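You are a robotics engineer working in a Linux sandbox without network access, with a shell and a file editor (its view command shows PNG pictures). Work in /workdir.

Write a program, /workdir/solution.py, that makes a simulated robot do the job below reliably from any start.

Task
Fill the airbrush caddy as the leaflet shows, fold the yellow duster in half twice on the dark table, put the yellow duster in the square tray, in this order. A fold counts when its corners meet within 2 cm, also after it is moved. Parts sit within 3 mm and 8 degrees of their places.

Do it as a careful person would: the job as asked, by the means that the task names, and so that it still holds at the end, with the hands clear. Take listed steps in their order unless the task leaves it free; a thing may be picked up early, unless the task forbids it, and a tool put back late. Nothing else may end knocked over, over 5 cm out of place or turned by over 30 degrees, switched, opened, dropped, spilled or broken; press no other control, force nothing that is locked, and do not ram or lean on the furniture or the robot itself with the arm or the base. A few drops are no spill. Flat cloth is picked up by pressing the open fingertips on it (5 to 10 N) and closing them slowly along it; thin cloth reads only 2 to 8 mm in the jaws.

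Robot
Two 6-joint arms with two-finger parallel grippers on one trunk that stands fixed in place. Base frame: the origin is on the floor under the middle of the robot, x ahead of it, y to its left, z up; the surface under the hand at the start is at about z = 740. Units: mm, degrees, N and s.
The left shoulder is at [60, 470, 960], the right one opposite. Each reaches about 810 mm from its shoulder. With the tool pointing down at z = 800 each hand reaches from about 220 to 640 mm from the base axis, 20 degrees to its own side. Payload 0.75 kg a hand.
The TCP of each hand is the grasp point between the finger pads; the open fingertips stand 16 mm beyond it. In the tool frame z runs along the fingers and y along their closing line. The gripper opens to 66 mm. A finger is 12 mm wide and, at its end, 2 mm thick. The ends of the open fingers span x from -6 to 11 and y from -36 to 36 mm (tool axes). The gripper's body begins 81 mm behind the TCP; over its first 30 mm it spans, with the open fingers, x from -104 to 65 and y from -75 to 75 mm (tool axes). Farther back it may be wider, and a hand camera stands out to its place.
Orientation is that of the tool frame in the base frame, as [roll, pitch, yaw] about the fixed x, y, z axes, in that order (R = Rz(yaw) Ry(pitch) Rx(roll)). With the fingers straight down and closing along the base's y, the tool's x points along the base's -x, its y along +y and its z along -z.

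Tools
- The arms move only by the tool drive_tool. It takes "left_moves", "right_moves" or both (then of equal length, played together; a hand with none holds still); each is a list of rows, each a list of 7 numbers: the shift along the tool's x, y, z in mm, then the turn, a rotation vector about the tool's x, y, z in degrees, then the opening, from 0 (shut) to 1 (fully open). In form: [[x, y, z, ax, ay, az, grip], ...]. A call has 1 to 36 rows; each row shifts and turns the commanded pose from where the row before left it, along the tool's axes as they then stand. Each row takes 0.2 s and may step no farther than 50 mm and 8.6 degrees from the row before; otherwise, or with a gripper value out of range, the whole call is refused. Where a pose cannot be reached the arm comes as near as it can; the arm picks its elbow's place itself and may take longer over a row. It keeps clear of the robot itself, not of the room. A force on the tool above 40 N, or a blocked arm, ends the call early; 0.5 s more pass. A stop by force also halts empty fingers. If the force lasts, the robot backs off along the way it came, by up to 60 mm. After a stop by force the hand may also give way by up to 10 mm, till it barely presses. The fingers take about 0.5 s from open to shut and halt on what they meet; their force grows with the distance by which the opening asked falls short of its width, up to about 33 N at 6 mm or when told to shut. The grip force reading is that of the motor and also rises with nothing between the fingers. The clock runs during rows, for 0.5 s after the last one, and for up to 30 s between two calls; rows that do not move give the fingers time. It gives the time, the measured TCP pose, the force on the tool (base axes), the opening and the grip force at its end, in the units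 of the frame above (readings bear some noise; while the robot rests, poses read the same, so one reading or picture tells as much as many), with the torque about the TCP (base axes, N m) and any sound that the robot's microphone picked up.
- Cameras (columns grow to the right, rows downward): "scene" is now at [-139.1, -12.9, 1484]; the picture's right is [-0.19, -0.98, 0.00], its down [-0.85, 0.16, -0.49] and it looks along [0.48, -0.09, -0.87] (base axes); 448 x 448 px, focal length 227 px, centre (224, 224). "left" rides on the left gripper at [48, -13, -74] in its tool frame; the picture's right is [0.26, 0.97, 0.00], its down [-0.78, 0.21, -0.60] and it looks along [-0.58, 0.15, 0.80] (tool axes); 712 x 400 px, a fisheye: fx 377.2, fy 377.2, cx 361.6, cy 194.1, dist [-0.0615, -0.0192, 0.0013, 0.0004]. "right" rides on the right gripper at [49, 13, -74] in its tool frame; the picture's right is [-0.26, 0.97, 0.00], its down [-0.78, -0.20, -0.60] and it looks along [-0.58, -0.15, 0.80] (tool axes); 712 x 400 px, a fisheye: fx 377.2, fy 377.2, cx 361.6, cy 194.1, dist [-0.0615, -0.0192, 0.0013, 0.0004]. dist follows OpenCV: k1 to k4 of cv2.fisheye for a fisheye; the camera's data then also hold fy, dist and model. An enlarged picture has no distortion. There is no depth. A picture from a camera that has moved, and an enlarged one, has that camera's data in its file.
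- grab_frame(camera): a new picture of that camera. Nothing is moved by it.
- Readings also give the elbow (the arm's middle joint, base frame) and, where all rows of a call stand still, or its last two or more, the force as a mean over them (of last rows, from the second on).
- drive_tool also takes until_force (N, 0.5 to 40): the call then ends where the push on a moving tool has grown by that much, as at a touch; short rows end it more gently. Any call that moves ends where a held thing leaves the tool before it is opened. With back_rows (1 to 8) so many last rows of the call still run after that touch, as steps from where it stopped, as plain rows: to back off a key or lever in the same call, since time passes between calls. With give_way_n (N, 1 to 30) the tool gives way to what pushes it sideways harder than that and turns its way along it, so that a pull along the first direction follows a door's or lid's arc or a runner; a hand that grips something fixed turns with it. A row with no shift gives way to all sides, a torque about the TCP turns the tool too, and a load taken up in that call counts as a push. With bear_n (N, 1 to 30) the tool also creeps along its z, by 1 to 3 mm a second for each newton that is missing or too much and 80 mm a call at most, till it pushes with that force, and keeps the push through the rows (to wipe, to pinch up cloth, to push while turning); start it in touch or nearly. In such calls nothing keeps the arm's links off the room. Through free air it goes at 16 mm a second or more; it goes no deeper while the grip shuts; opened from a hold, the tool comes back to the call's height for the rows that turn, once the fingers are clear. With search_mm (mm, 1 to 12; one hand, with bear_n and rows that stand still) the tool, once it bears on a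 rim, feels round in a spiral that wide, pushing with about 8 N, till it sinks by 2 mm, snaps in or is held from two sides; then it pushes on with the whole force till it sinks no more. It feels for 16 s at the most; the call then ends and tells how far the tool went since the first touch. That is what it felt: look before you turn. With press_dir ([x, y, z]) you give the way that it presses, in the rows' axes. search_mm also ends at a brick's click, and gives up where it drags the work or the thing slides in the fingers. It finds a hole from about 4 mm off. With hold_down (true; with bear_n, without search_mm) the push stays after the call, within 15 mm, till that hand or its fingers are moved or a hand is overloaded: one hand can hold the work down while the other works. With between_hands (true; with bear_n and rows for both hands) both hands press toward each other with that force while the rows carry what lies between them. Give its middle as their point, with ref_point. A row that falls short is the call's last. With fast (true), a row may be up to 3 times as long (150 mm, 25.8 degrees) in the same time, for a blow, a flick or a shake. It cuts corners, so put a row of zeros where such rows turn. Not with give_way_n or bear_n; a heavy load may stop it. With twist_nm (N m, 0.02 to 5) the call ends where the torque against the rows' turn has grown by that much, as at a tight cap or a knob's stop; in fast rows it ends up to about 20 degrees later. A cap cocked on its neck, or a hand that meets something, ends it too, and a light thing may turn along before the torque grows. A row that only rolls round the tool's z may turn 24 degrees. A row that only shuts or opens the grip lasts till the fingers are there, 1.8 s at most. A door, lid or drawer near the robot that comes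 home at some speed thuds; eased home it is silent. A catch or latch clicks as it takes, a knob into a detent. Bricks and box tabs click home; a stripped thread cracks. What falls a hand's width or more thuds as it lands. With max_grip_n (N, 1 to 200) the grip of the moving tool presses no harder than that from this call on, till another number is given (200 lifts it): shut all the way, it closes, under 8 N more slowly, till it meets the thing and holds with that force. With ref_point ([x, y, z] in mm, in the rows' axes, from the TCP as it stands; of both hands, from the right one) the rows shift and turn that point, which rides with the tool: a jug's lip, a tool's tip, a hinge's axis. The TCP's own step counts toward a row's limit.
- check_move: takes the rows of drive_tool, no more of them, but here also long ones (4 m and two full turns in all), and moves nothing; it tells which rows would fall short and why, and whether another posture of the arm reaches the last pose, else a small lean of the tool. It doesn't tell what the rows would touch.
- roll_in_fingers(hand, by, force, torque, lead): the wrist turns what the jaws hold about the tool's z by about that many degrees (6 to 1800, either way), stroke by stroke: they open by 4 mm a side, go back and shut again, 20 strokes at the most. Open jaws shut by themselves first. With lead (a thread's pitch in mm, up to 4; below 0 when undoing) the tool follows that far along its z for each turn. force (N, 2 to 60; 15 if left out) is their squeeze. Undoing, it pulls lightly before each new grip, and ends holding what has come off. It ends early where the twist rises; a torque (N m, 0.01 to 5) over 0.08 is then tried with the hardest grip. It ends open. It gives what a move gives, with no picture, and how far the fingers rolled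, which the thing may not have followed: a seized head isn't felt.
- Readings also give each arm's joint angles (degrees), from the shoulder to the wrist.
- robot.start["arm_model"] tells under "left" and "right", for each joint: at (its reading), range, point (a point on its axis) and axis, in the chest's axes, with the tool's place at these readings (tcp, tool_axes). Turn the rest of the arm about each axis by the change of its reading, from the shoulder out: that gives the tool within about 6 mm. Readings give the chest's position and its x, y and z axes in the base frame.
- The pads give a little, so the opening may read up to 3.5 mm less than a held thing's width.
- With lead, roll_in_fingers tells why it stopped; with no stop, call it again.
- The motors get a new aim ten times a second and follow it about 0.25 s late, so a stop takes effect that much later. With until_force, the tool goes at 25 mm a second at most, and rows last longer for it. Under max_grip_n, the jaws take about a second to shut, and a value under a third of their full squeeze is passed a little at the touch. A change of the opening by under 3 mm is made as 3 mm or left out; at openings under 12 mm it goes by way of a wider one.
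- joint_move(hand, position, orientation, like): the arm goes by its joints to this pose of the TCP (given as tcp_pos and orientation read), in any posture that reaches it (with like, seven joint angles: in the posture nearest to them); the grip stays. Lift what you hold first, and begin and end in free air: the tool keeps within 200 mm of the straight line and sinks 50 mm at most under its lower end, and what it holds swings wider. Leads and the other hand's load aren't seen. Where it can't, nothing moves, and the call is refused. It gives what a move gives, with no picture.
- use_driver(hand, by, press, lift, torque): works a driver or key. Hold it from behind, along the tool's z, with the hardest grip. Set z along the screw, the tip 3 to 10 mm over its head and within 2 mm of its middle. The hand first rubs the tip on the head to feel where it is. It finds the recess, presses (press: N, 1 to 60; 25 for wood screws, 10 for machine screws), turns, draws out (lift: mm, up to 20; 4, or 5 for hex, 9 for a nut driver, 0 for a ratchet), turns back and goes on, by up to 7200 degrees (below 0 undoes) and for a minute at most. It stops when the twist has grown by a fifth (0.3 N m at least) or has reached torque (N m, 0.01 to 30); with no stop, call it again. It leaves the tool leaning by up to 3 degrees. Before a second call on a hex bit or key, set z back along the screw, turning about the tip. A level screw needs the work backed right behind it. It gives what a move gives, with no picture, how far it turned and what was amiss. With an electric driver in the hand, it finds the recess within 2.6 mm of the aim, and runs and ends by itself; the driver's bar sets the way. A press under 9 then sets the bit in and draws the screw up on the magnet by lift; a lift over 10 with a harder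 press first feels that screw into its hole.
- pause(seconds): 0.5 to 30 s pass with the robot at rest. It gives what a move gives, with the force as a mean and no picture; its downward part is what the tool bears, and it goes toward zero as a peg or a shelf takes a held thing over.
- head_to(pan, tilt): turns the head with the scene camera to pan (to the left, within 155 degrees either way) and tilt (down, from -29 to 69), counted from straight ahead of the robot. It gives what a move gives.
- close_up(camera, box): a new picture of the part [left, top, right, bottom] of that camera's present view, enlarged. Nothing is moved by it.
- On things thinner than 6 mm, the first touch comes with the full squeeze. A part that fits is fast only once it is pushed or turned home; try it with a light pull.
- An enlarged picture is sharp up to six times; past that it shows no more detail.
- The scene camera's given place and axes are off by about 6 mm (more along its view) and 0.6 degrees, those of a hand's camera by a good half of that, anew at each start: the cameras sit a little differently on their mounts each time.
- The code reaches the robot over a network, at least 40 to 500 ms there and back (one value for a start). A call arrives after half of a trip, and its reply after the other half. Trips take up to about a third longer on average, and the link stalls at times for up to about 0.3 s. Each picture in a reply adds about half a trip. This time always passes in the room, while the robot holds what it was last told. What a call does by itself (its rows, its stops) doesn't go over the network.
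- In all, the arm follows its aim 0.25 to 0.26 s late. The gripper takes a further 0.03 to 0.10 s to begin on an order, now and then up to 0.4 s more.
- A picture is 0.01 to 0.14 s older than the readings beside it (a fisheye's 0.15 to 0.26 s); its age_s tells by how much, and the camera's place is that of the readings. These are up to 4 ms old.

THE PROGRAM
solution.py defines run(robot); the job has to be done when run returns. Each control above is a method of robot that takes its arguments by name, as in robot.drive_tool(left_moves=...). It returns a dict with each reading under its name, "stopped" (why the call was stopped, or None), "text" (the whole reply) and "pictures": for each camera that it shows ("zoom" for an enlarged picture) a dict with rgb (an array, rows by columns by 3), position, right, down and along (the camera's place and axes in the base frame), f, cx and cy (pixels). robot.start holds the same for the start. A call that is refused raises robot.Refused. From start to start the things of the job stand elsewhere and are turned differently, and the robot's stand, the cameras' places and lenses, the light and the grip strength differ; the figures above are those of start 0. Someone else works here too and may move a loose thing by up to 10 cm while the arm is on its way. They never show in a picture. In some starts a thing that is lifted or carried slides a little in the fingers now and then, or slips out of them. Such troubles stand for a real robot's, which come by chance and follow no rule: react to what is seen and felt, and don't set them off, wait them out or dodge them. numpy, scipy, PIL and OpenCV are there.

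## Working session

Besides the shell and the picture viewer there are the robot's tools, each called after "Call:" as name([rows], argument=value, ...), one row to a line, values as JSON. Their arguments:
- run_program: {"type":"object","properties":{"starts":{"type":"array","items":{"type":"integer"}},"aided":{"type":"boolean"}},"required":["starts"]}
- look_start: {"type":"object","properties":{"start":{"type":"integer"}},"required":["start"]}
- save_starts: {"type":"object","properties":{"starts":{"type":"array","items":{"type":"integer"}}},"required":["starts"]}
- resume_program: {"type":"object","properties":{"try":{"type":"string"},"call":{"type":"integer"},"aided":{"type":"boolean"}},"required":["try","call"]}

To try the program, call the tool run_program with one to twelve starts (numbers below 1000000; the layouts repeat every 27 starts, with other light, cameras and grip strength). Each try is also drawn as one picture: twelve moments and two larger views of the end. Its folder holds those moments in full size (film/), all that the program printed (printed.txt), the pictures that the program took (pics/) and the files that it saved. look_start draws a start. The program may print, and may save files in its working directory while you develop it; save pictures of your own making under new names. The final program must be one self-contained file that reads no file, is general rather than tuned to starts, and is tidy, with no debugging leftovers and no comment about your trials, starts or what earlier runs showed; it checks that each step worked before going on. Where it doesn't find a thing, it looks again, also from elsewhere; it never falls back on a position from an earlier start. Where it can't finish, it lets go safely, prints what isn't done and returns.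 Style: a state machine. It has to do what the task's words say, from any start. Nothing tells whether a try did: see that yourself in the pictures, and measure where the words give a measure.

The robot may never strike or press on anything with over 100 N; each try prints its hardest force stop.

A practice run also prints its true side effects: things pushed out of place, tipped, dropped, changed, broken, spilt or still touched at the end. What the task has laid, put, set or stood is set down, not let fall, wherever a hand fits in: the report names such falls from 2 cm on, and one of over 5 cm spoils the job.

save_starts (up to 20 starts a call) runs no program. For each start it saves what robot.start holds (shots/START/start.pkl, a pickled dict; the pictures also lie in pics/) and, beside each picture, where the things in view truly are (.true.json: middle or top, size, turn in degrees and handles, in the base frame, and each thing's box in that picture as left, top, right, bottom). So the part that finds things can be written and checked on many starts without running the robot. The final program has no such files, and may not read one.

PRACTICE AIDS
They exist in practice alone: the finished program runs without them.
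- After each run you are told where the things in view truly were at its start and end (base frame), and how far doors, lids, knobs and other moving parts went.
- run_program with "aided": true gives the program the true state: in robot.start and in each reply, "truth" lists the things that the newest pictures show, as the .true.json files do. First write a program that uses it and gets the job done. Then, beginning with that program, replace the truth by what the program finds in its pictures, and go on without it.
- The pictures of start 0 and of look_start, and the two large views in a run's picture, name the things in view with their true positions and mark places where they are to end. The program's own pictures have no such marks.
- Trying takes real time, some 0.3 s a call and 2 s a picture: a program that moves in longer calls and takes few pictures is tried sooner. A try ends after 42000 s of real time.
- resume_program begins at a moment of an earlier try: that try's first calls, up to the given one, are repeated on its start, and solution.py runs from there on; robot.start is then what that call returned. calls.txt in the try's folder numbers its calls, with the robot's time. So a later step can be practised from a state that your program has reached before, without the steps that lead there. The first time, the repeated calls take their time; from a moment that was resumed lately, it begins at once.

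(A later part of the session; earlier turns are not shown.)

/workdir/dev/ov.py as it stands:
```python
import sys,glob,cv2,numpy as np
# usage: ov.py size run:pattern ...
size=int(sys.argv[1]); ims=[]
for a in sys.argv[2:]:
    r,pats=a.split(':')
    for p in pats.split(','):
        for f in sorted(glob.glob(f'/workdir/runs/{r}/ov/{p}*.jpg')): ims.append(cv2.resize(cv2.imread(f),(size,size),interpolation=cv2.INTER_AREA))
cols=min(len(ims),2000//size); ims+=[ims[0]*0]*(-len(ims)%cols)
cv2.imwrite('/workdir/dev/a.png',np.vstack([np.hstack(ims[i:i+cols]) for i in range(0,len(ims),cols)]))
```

View /workdir/dev/a.png

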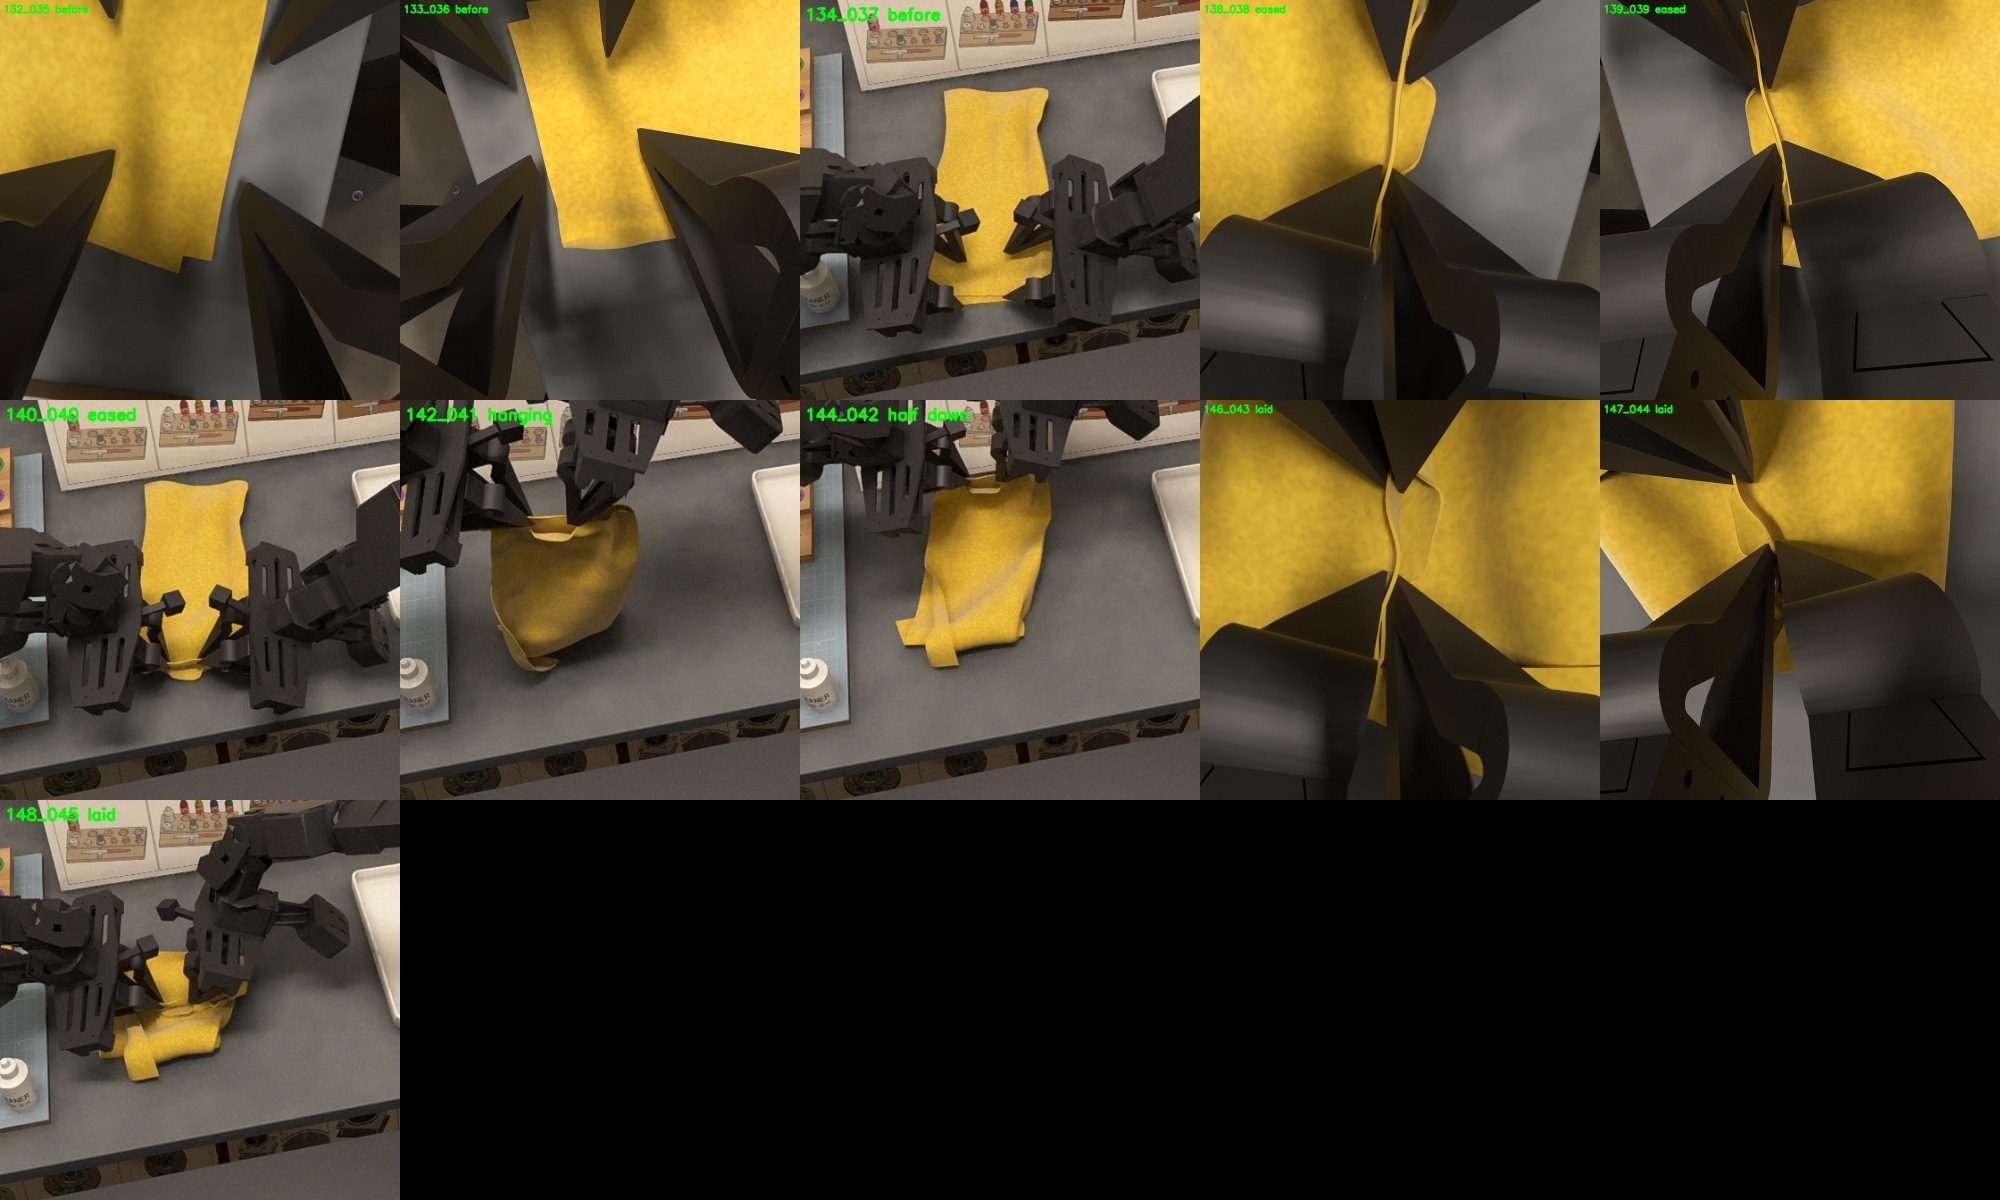

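```bash
cd /workdir/dev; sed -n '/def lay_fold/,/^def stow/p;/^BASE/,/^def run/p' drv/c4.py; for s in 39 66 93 120 147 174; do echo == $s; head -1 ../runs/016_start$s/notes.txt; grep -E "TRUTH (half|before|eased|hanging|quarter)|closed|STOPPED|press " ../runs/016_start$s/notes.txt | awk '/TRUTH half /{f=1} f' | head -9| cut -c1-200; done; python - <<'E'
import glob,cv2,numpy as np
ims=[]
for s in (39,66,93,120,147):
    fs=sorted(glob.glob(f'/workdir/runs/016_start{s}/ov/*_c_*'))
    k=[i for i,f in enumerate(fs) if 'before' in f]
    if not k: continue
    sel=fs[k[0]:k[0]+2]+fs[k[0]+3:k[0]+6]
    row=[cv2.resize(cv2.imread(f),(400,400),interpolation=cv2.INTER_AREA) for f in sel]; row+=[row[0]*0]*(5-len(row)); ims.append(np.hstack(row))
cv2.imwrite('a.png',np.vstack(ims))
E
```

```text
def lay_fold(job):
    pinch, off, length = end_grip(job); cloth = job.world.duster; back = -pinch.ahead
    start = pinch.points * (1, 1, 0) + Z * TABLE_Z; hang = length - P['opening2'] + P['gap']; half = length / 2
    pinch.go(start + Z * (hang + 15)); both(job, pinch, 'hanging', False)
    pinch.go(start + back * 50 + Z * (hang - 15), start + back * (half + 35) + Z * (hang - half), pace=.35); both(job, pinch, 'half down', False)
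    seen = true_end(job, 0); ends = start + (seen - (start[0] - off[0])) * (1, 1, 0) + back * (P['opening2'] - P['gap'] - 2); note('seen', seen, start[0] - off[0])
    pinch.go(ends + Z * 8, pace=.3); both(job, pinch, 'laid')
    pinch.let_go(0)
def drape_two(job):
    world, cloth, (left, right) = job.world, job.world.duster, job.arms
    near_right, far_right, far_left, near_left = cloth.corners
    span = (near_right + near_left - far_right - far_left) / 2
    pinch = Pinch(world, {left: 1, right: -1}, unit(span)); middle = cloth.corners.mean(0)
    points = np.array([cloth.edge_near(middle, -pinch.across) + pinch.across * P['inset2'], cloth.edge_near(middle, pinch.across) - pinch.across * P['inset_c']])
    pinch.approach(points, P['opening2']); hang = norm(span) / 2 - P['opening2'] / 2
    if P['seed']:
        parts = []
        for k, arm in enumerate(job.arms):
            p = Pinch(world, {arm: pinch.sides[arm]}, pinch.ahead); p.opening, p.pressed, p.attitudes = pinch.opening, pinch.pressed[k:k + 1], pinch.attitudes[k:k + 1]; parts.append(p)
        left.move(shifted(left.T, Z * 25), pace=.3)
        parts[1].close(); parts[1].lift(P['seed']); both(job, pinch, 'seeded')
        parts[0].close(); parts[0].lift(14)
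    else:
        pinch.close(); pinch.lift(14)
    both(job, pinch, 'eased')
    points = points * (1, 1, 0) + Z * TABLE_Z; ends = points + pinch.ahead * (hang - 15)
    pinch.go(points + Z * hang * .7, ends - pinch.ahead * (hang + 35) + Z * (hang + 16)); both(job, pinch, 'risen', False)
    pinch.go(ends - pinch.ahead * (hang - 20) + Z * (hang - 15), ends + Z * 6, pace=.35); both(job, pinch, 'laid', False)
    pinch.let_go(P['stroke'])
def stow(job, far):
BASE = dict(opening=40, inset=50, force=2, inset2=22, gap=4, opening2=34, tilt=6, plough=1, short=20, seed=0, inset_c=12, opening3=36, tilt3=10, plough3=1, carry=50)
VARIANTS = [dict(two='corner_over'), dict(two='corner_over', plough=0, gap=-2, tilt=0, opening=46, carry=150, plough3=0), dict(two='corner_over', opening2=26, tilt=10, force=1.3, opening3=46),
            dict(two='lay_fold', opening=46), dict(two='lay_fold', plough=0, gap=2, opening2=40, force=1.3, opening3=46, plough3=0), dict(two='lay_fold', opening2=44, tilt=8, inset2=30, opening=54, carry=150),
            dict(two='drape_two', opening2=56, force=1.3, opening=54), dict(two='drape_two', opening2=50, seed=30, inset2=28, inset=40, carry=150), dict(two='drape_two', opening2=60, seed=50, inset2=35, opening=46, inset=40, opening3=46)]
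def sequence(job):
    world = job.world; _job[0] = job; wall('cloth')
    world.tray = find_tray(cloth_look(job, 'flat')); save_job(job, 'flat')
    job.offset = (world.duster.corners.mean(0) - np.mean(truth_things(_last[0])['yellow duster']['own_corners'], 0)) * (1, 1, 0)
    fold_one(job); cloth_look(job, 'half'); save_job(job, 'half'); wall('half')
    globals()[P['two']](job); cloth_look(job, 'quarter'); save_job(job, 'quarter'); wall('quarter')
    stow(job, int(P['two'] == 'lay_fold')); cloth_look(job, 'stowed'); wall('end')
def run(robot):
== 39
[0 0s] P {'two': 'corner_over'}
[127 254s] TRUTH half [[557, 32, 742], [301, 78, 741], [296, 59, 741], [543, 32, 741]] 0.48 775.0 pairs 14.04 19.65 all 262.39
[139 277s] TRUTH before [[557, 32, 742], [301, 78, 741], [296, 59, 741], [543, 32, 741]] 0.48 775.0 pairs 14.04 19.65 all 262.39
[140 279s] press [311.4   51.43 741.65  -2.6    2.1   15.  ] [298.14 -43.65 743.02   0.4   -4.6   13.4 ]
[141 281s] STOPPED stopped in row 8 (left hand): the held thing left the tool; the commanded pose is now the measured one
[141 281s] closed [321.48  46.81 740.97   0.1   -0.8    2.9    6.5    0.  ] [307.37 -39.44 742.81   2.     1.3    1.4    6.6    0.5 ]
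[145 283s] TRUTH eased [[552, 40, 742], [314, 74, 762], [292, 53, 746], [545, 27, 741]] 0.49 771.0 pairs 14.8 34.37 all 260.36
[165 317s] TRUTH quarter [[499, 61, 741], [473, 47, 745], [452, 30, 746], [495, 47, 741]] 0.3 763.0 pairs 14.56 27.04 all 56.52
[170 325s] TRUTH before [[499, 61, 741], [473, 47, 745], [452, 31, 746], [495, 47, 741]] 0.3 763.0 pairs 14.56 26.42 all 55.98
[171 327s] press [382.35 -81.99 742.94  -2.2   -1.9   15.9 ]
== 66
[0 0s] P {'two': 'corner_over', 'plough': 0, 'gap': -2, 'tilt': 0, 'opening': 46, 'carry': 150, 'plough3': 0}
[125 261s] TRUTH half [[557, 42, 741], [306, 74, 741], [270, 46, 741], [524, 15, 741]] 0.5 756.0 pairs 42.64 45.61 all 287.03
[137 284s] TRUTH before [[557, 42, 741], [306, 74, 741], [270, 46, 741], [524, 15, 741]] 0.5 756.0 pairs 42.64 45.61 all 287.03
[138 286s] press [286.57  32.95 742.38   1.3   -0.6   11.9 ] [293.04 -25.55 744.36   1.6   -1.5   11.  ]
[139 296s] closed [287.27  33.2  742.45   1.8   -1.1   13.3    0.    19.  ] [294.49 -26.2  744.     0.1   -1.8   11.6   10.3   16.9 ]
== 93
[0 0s] P {'two': 'corner_over', 'opening2': 26, 'tilt': 10, 'force': 1.3, 'opening3': 46}
[118 236s] TRUTH half [[540, 77, 743], [280, 78, 741], [275, 50, 742], [533, 67, 741]] 0.52 762.0 pairs 12.37 28.46 all 266.37
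[130 259s] TRUTH before [[540, 77, 743], [280, 78, 741], [275, 50, 741], [534, 66, 741]] 0.52 758.0 pairs 12.69 28.44 all 266.38
[131 261s] press [290.55  51.88 742.76  -1.8    5.4   14.7 ] [288.81 -40.67 744.25  -0.6   -2.7   13.2 ]
[132 269s] closed [298.28  49.43 741.33  -2.9    1.4    7.     3.5   12.  ] [298.18 -37.25 743.35  -3.2   -2.7    9.1    2.3   11.6 ]
[136 270s] TRUTH eased [[538, 75, 743], [294, 77, 751], [277, 40, 742], [532, 64, 741]] 0.5 765.0 pairs 12.69 41.7 all 263.34
[153 300s] TRUTH quarter [[484, 89, 743], [449, 83, 747], [422, 34, 744], [480, 76, 741]] 0.3 774.0 pairs 13.75 56.03 all 82.89
[160 310s] TRUTH before [[484, 89, 743], [449, 83, 747], [422, 34, 744], [480, 76, 741]] 0.3 774.0 pairs 13.75 56.03 all 82.89
[161 312s] press [399.16 -60.37 743.56  -0.5    0.3   13.4 ]
[162 316s] closed [410.98 -43.4  741.89  -1.2   -2.7    9.     3.1   21.1 ]
== 120
[0 0s] P {'two': 'lay_fold', 'opening': 46}
[145 304s] TRUTH half [[541, 65, 745], [302, 77, 741], [267, 57, 741], [519, 30, 741]] 0.49 763.0 pairs 41.53 40.31 all 274.15
[157 327s] TRUTH before [[541, 65, 745], [302, 76, 741], [267, 57, 741], [519, 30, 741]] 0.49 763.0 pairs 41.53 39.82 all 274.15
[158 329s] press [283.82  32.63 742.73  -1.2    0.9   11.8 ] [288.81 -36.92 744.41   0.7    1.2   14.6 ]
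[159 337s] closed [294.66  28.66 742.37  -3.3    2.     9.1    3.8    3.8 ] [301.47 -31.4  743.84  -3.2    0.1   10.8    3.8    6.3 ]
[163 339s] TRUTH eased [[541, 68, 744], [298, 68, 750], [296, 49, 757], [520, 33, 741]] 0.46 769.0 pairs 40.93 20.35 all 246.08
[165 346s] TRUTH hanging [[333, 15, 741], [296, 61, 949], [296, 50, 992], [278, 19, 745]] 0.09 1003.0 pairs 55.29 44.38 all 256.12
[167 353s] TRUTH half down [[338, 12, 741], [452, 49, 783], [462, 52, 848], [290, 15, 741]] 0.34 859.0 pairs 48.09 65.83 all 205.92
[182 386s] TRUTH quarter [[327, 6, 741], [409, 10, 750], [329, 11, 746], [275, 20, 741]] 0.3 768.0 pairs 53.85 80.11 all 134.67
[187 394s] TRUTH before [[327, 6, 741], [409, 10, 750], [329, 12, 746], [275, 20, 741]] 0.3 768.0 pairs 53.85 80.12 all 134.67
== 147
[0 0s] P {'two': 'lay_fold', 'plough': 0, 'gap': 2, 'opening2': 40, 'force': 1.3, 'opening3': 46, 'plough3': 0}
[119 247s] TRUTH half [[541, 73, 743], [281, 71, 741], [281, 49, 741], [534, 64, 741]] 0.51 761.0 pairs 11.58 22.0 all 261.11
[129 268s] TRUTH before [[541, 73, 743], [281, 71, 741], [281, 49, 741], [534, 64, 741]] 0.52 758.0 pairs 11.58 22.0 all 261.11
[130 270s] press [305.88  45.92 742.83  -3.     6.7   15.5 ] [308.26 -46.85 743.52  -2.2   -3.4   13.7 ]
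[131 273s] STOPPED stopped in row 8 (left hand): the held thing left the tool; the commanded pose is now the measured one
[131 273s] closed [301.64  43.43 741.85  -0.5   -0.8    0.7   14.1    0.  ] [304.16 -45.02 742.72   0.5    2.7    1.6   11.5    0.1 ]
[135 275s] TRUTH eased [[527, 67, 742], [293, 67, 772], [270, 42, 745], [521, 56, 741]] 0.48 779.0 pairs 12.57 43.39 all 258.23
[137 281s] TRUTH hanging [[319, 48, 741], [292, 70, 988], [244, 16, 936], [305, -8, 741]] 0.11 997.0 pairs 57.72 89.02 all 259.35
[139 287s] TRUTH half down [[314, 51, 741], [455, 73, 848], [405, 22, 798], [309, -8, 741]] 0.33 854.0 pairs 59.21 87.18 all 198.31
[156 317s] TRUTH quarter [[321, 49, 741], [338, 20, 746], [384, -13, 742], [298, -8, 741]] 0.29 781.0 pairs 61.47 56.75 all 88.4
== 174
[0 0s] P {'two': 'lay_fold', 'opening2': 44, 'tilt': 8, 'inset2': 30, 'opening': 54, 'carry': 150}
[124 257s] TRUTH half [[556, 31, 741], [303, 75, 742], [291, 69, 741], [531, -6, 741]] 0.47 762.0 pairs 44.65 13.45 all 267.71
[134 278s] TRUTH before [[556, 31, 741], [303, 75, 742], [291, 69, 741], [531, -6, 741]] 0.47 762.0 pairs 44.65 13.45 all 267.71
[135 280s] press [300.76  42.25 744.12  -3.6    7.5   17.8 ] [298.     0.79 746.51  -2.8   -5.5   15.8 ]
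[136 289s] closed [318.33  34.62 742.4   -3.8    2.7    8.5    2.3   32.7 ] [311.78   4.86 745.41  -4.7   -3.    10.5    2.7    8.4 ]
[140 291s] TRUTH eased [[566, 30, 741], [325, 66, 767], [323, 49, 765], [540, -8, 741]] 0.45 769.0 pairs 46.04 17.23 all 245.06
[142 301s] TRUTH hanging [[390, 93, 741], [322, 67, 982], [321, 52, 979], [338, 36, 741]] 0.16 982.0 pairs 77.16 15.33 all 251.76
[144 308s] TRUTH half down [[395, 94, 741], [482, 40, 840], [482, 24, 841], [329, 37, 748]] 0.3 841.0 pairs 87.49 16.03 all 179.52
[159 336s] TRUTH quarter [[376, 94, 741], [388, 63, 760], [386, 54, 758], [309, 27, 749]] 0.27 773.0 pairs 95.09 9.43 all 95.09
[165 348s] TRUTH before [[376, 94, 741], [388, 63, 760], [386, 54, 758], [309, 27, 749]] 0.27 773.0 pairs 95.09 9.43 all 95.09
```

View /workdir/dev/a.png

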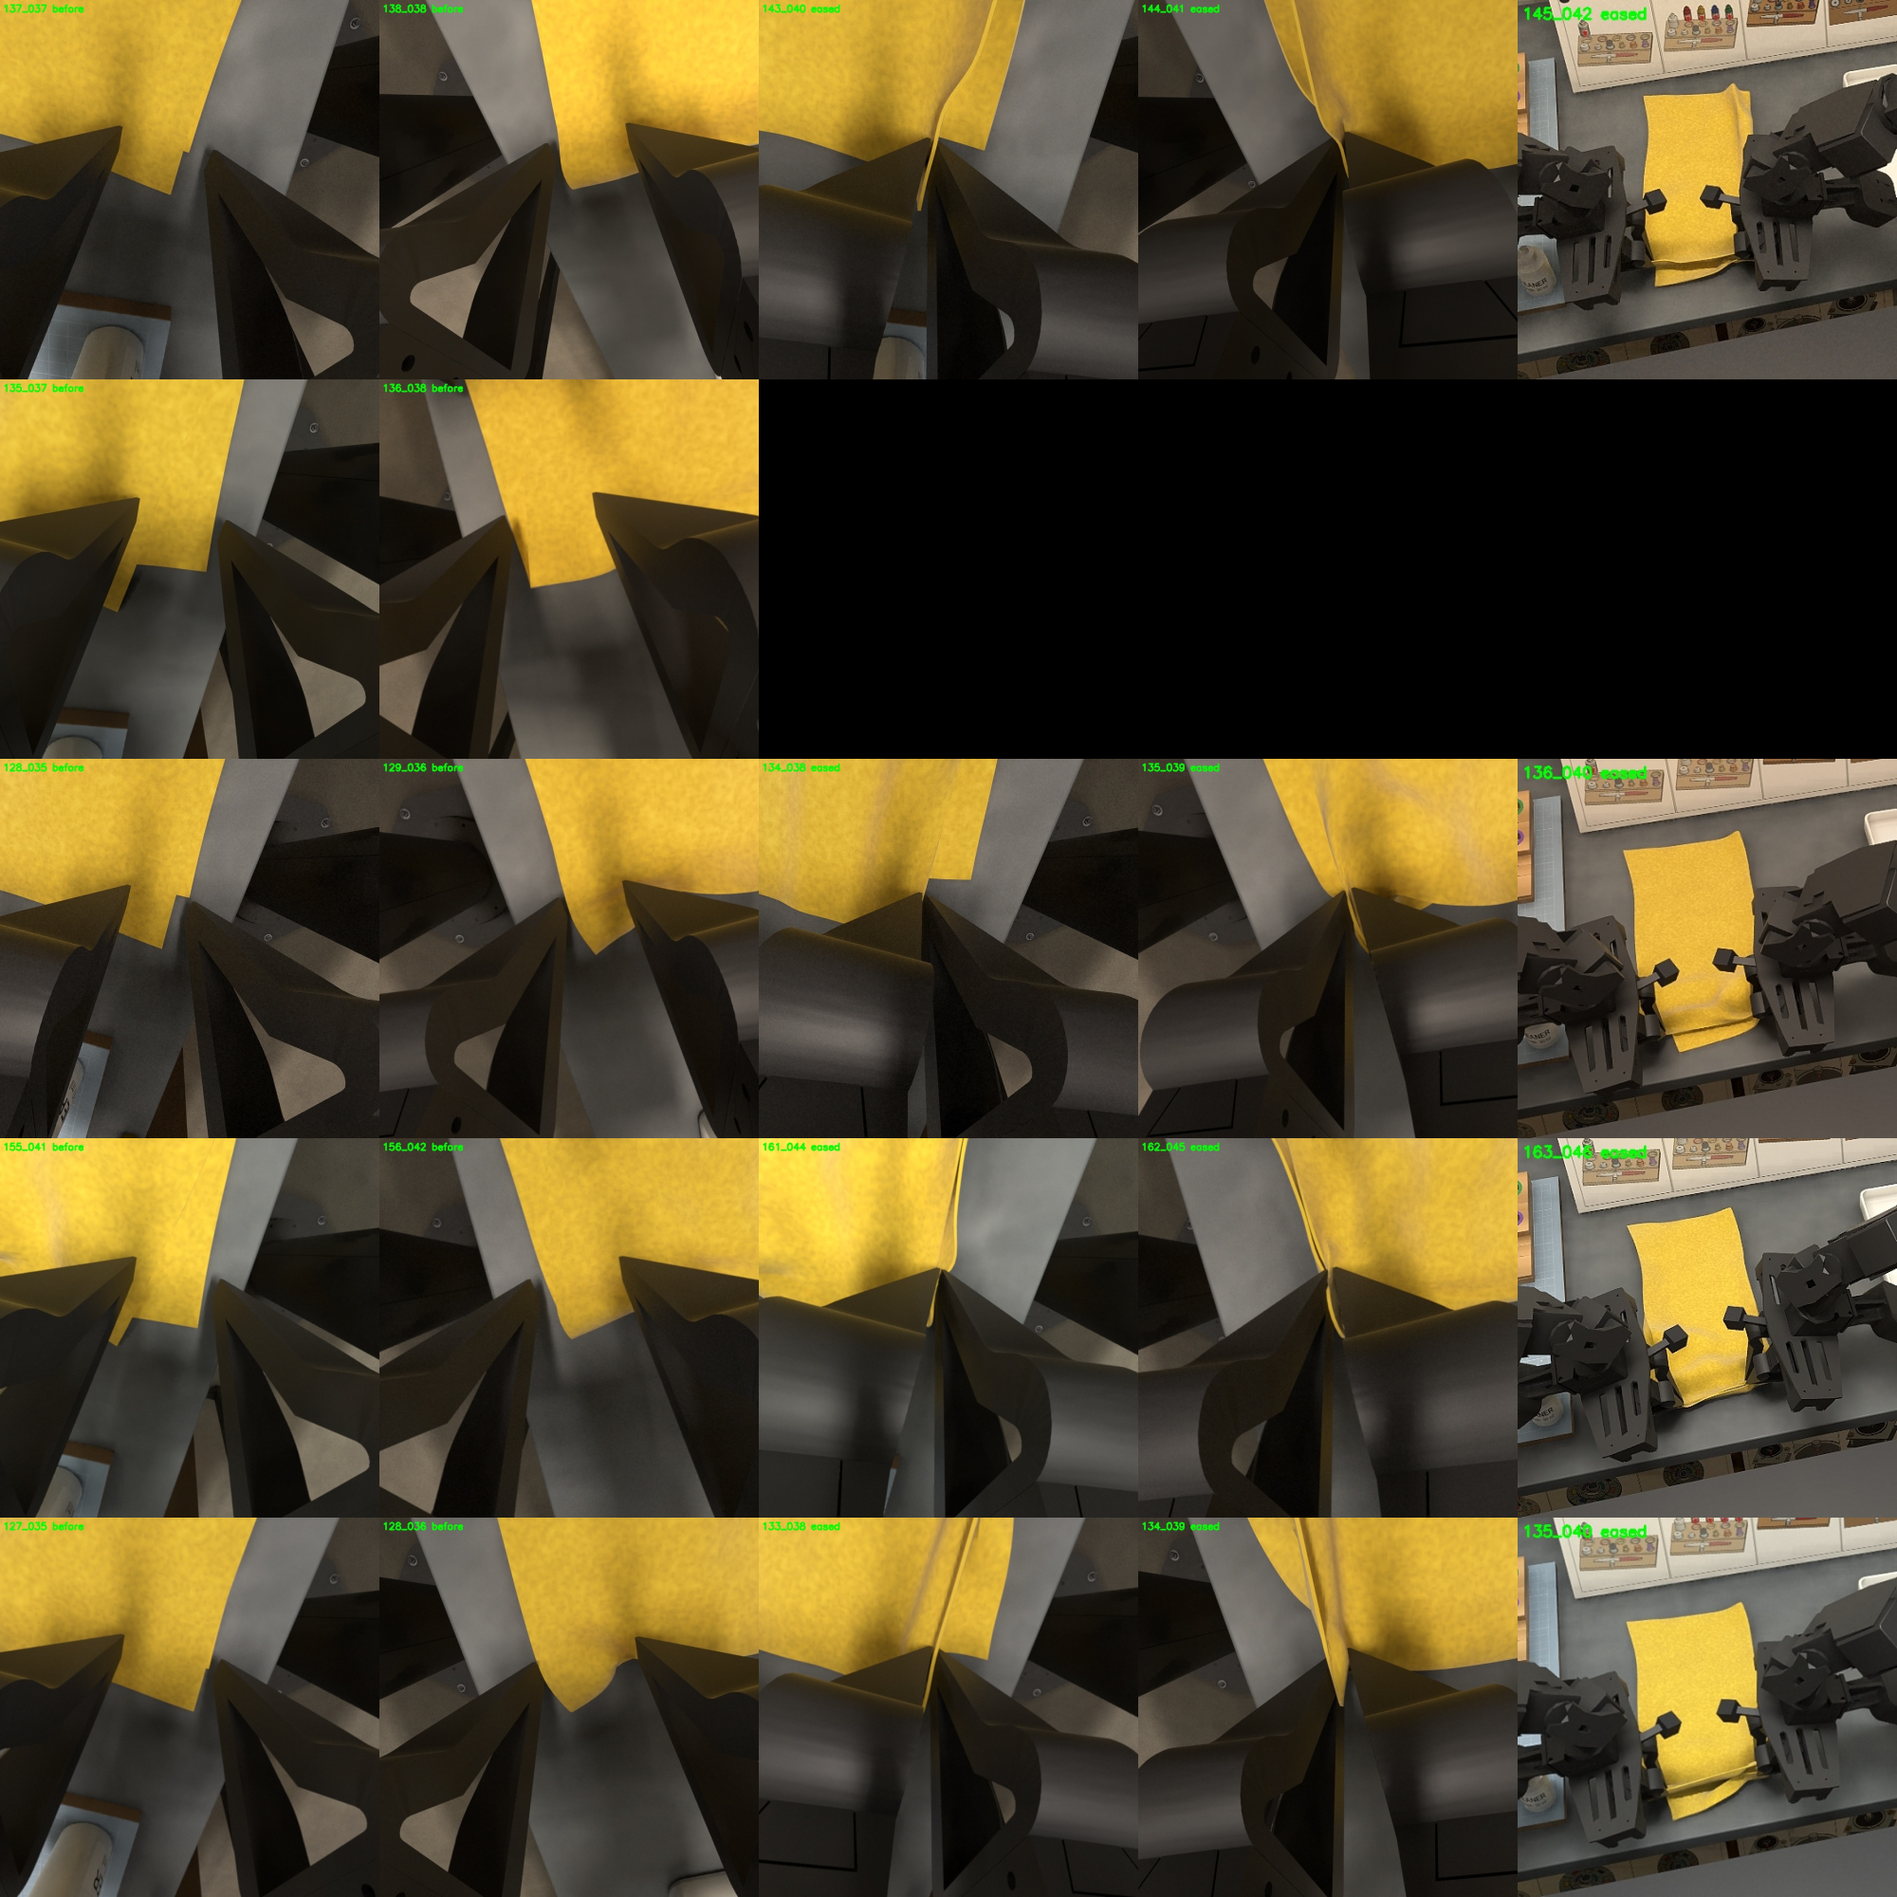

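```bash
cd /workdir/dev; ls ../runs/014_start12/ ../runs/014_start12/ov | tail -30 | tr '\n' ' '; python ov.py 400 '014_start12:3[3-9]'; sed -n 1,175p old_cloth_corner_over.py | grep -n "def \|class "
```

```text
../runs/014_start12/ov: 323_101.jpg 323_102.jpg 335_103.jpg 336_104.jpg 337_105.jpg 339_106.jpg 341_107.jpg 342_108.jpg 343_109.jpg 345_110.jpg 346_111.jpg 347_112.jpg 359_113.jpg 366_114.jpg 367_115.jpg 369_116.jpg 371_117.jpg 372_118.jpg 374_119.jpg 375_120.jpg 386_121.jpg 392_122.jpg 393_123.jpg 395_124.jpg 397_125.jpg 399_126.jpg 401_127.jpg 402_128.jpg 413_129.jpg 9:def tips_at(rotation, point):
13:def best_attitude(world, arm, point, options, opening):
24:class Pinch:
27:    def __init__(self, world, ahead):
31:    def arms(self):
34:    def tips(self, arm):
37:    def approach(self, arm, edge, bite, cameras):
50:    def close(self):
63:    def go(self, points, rotations=None, pace=0.3, opening=None):
72:    def shift(self, ahead, up, **options):
75:    def attitudes(self, points, wish):
82:    def let_go(self, stroke):
88:def fold_away(job):
121:def fold_across(job):
150:def stow(job):
```

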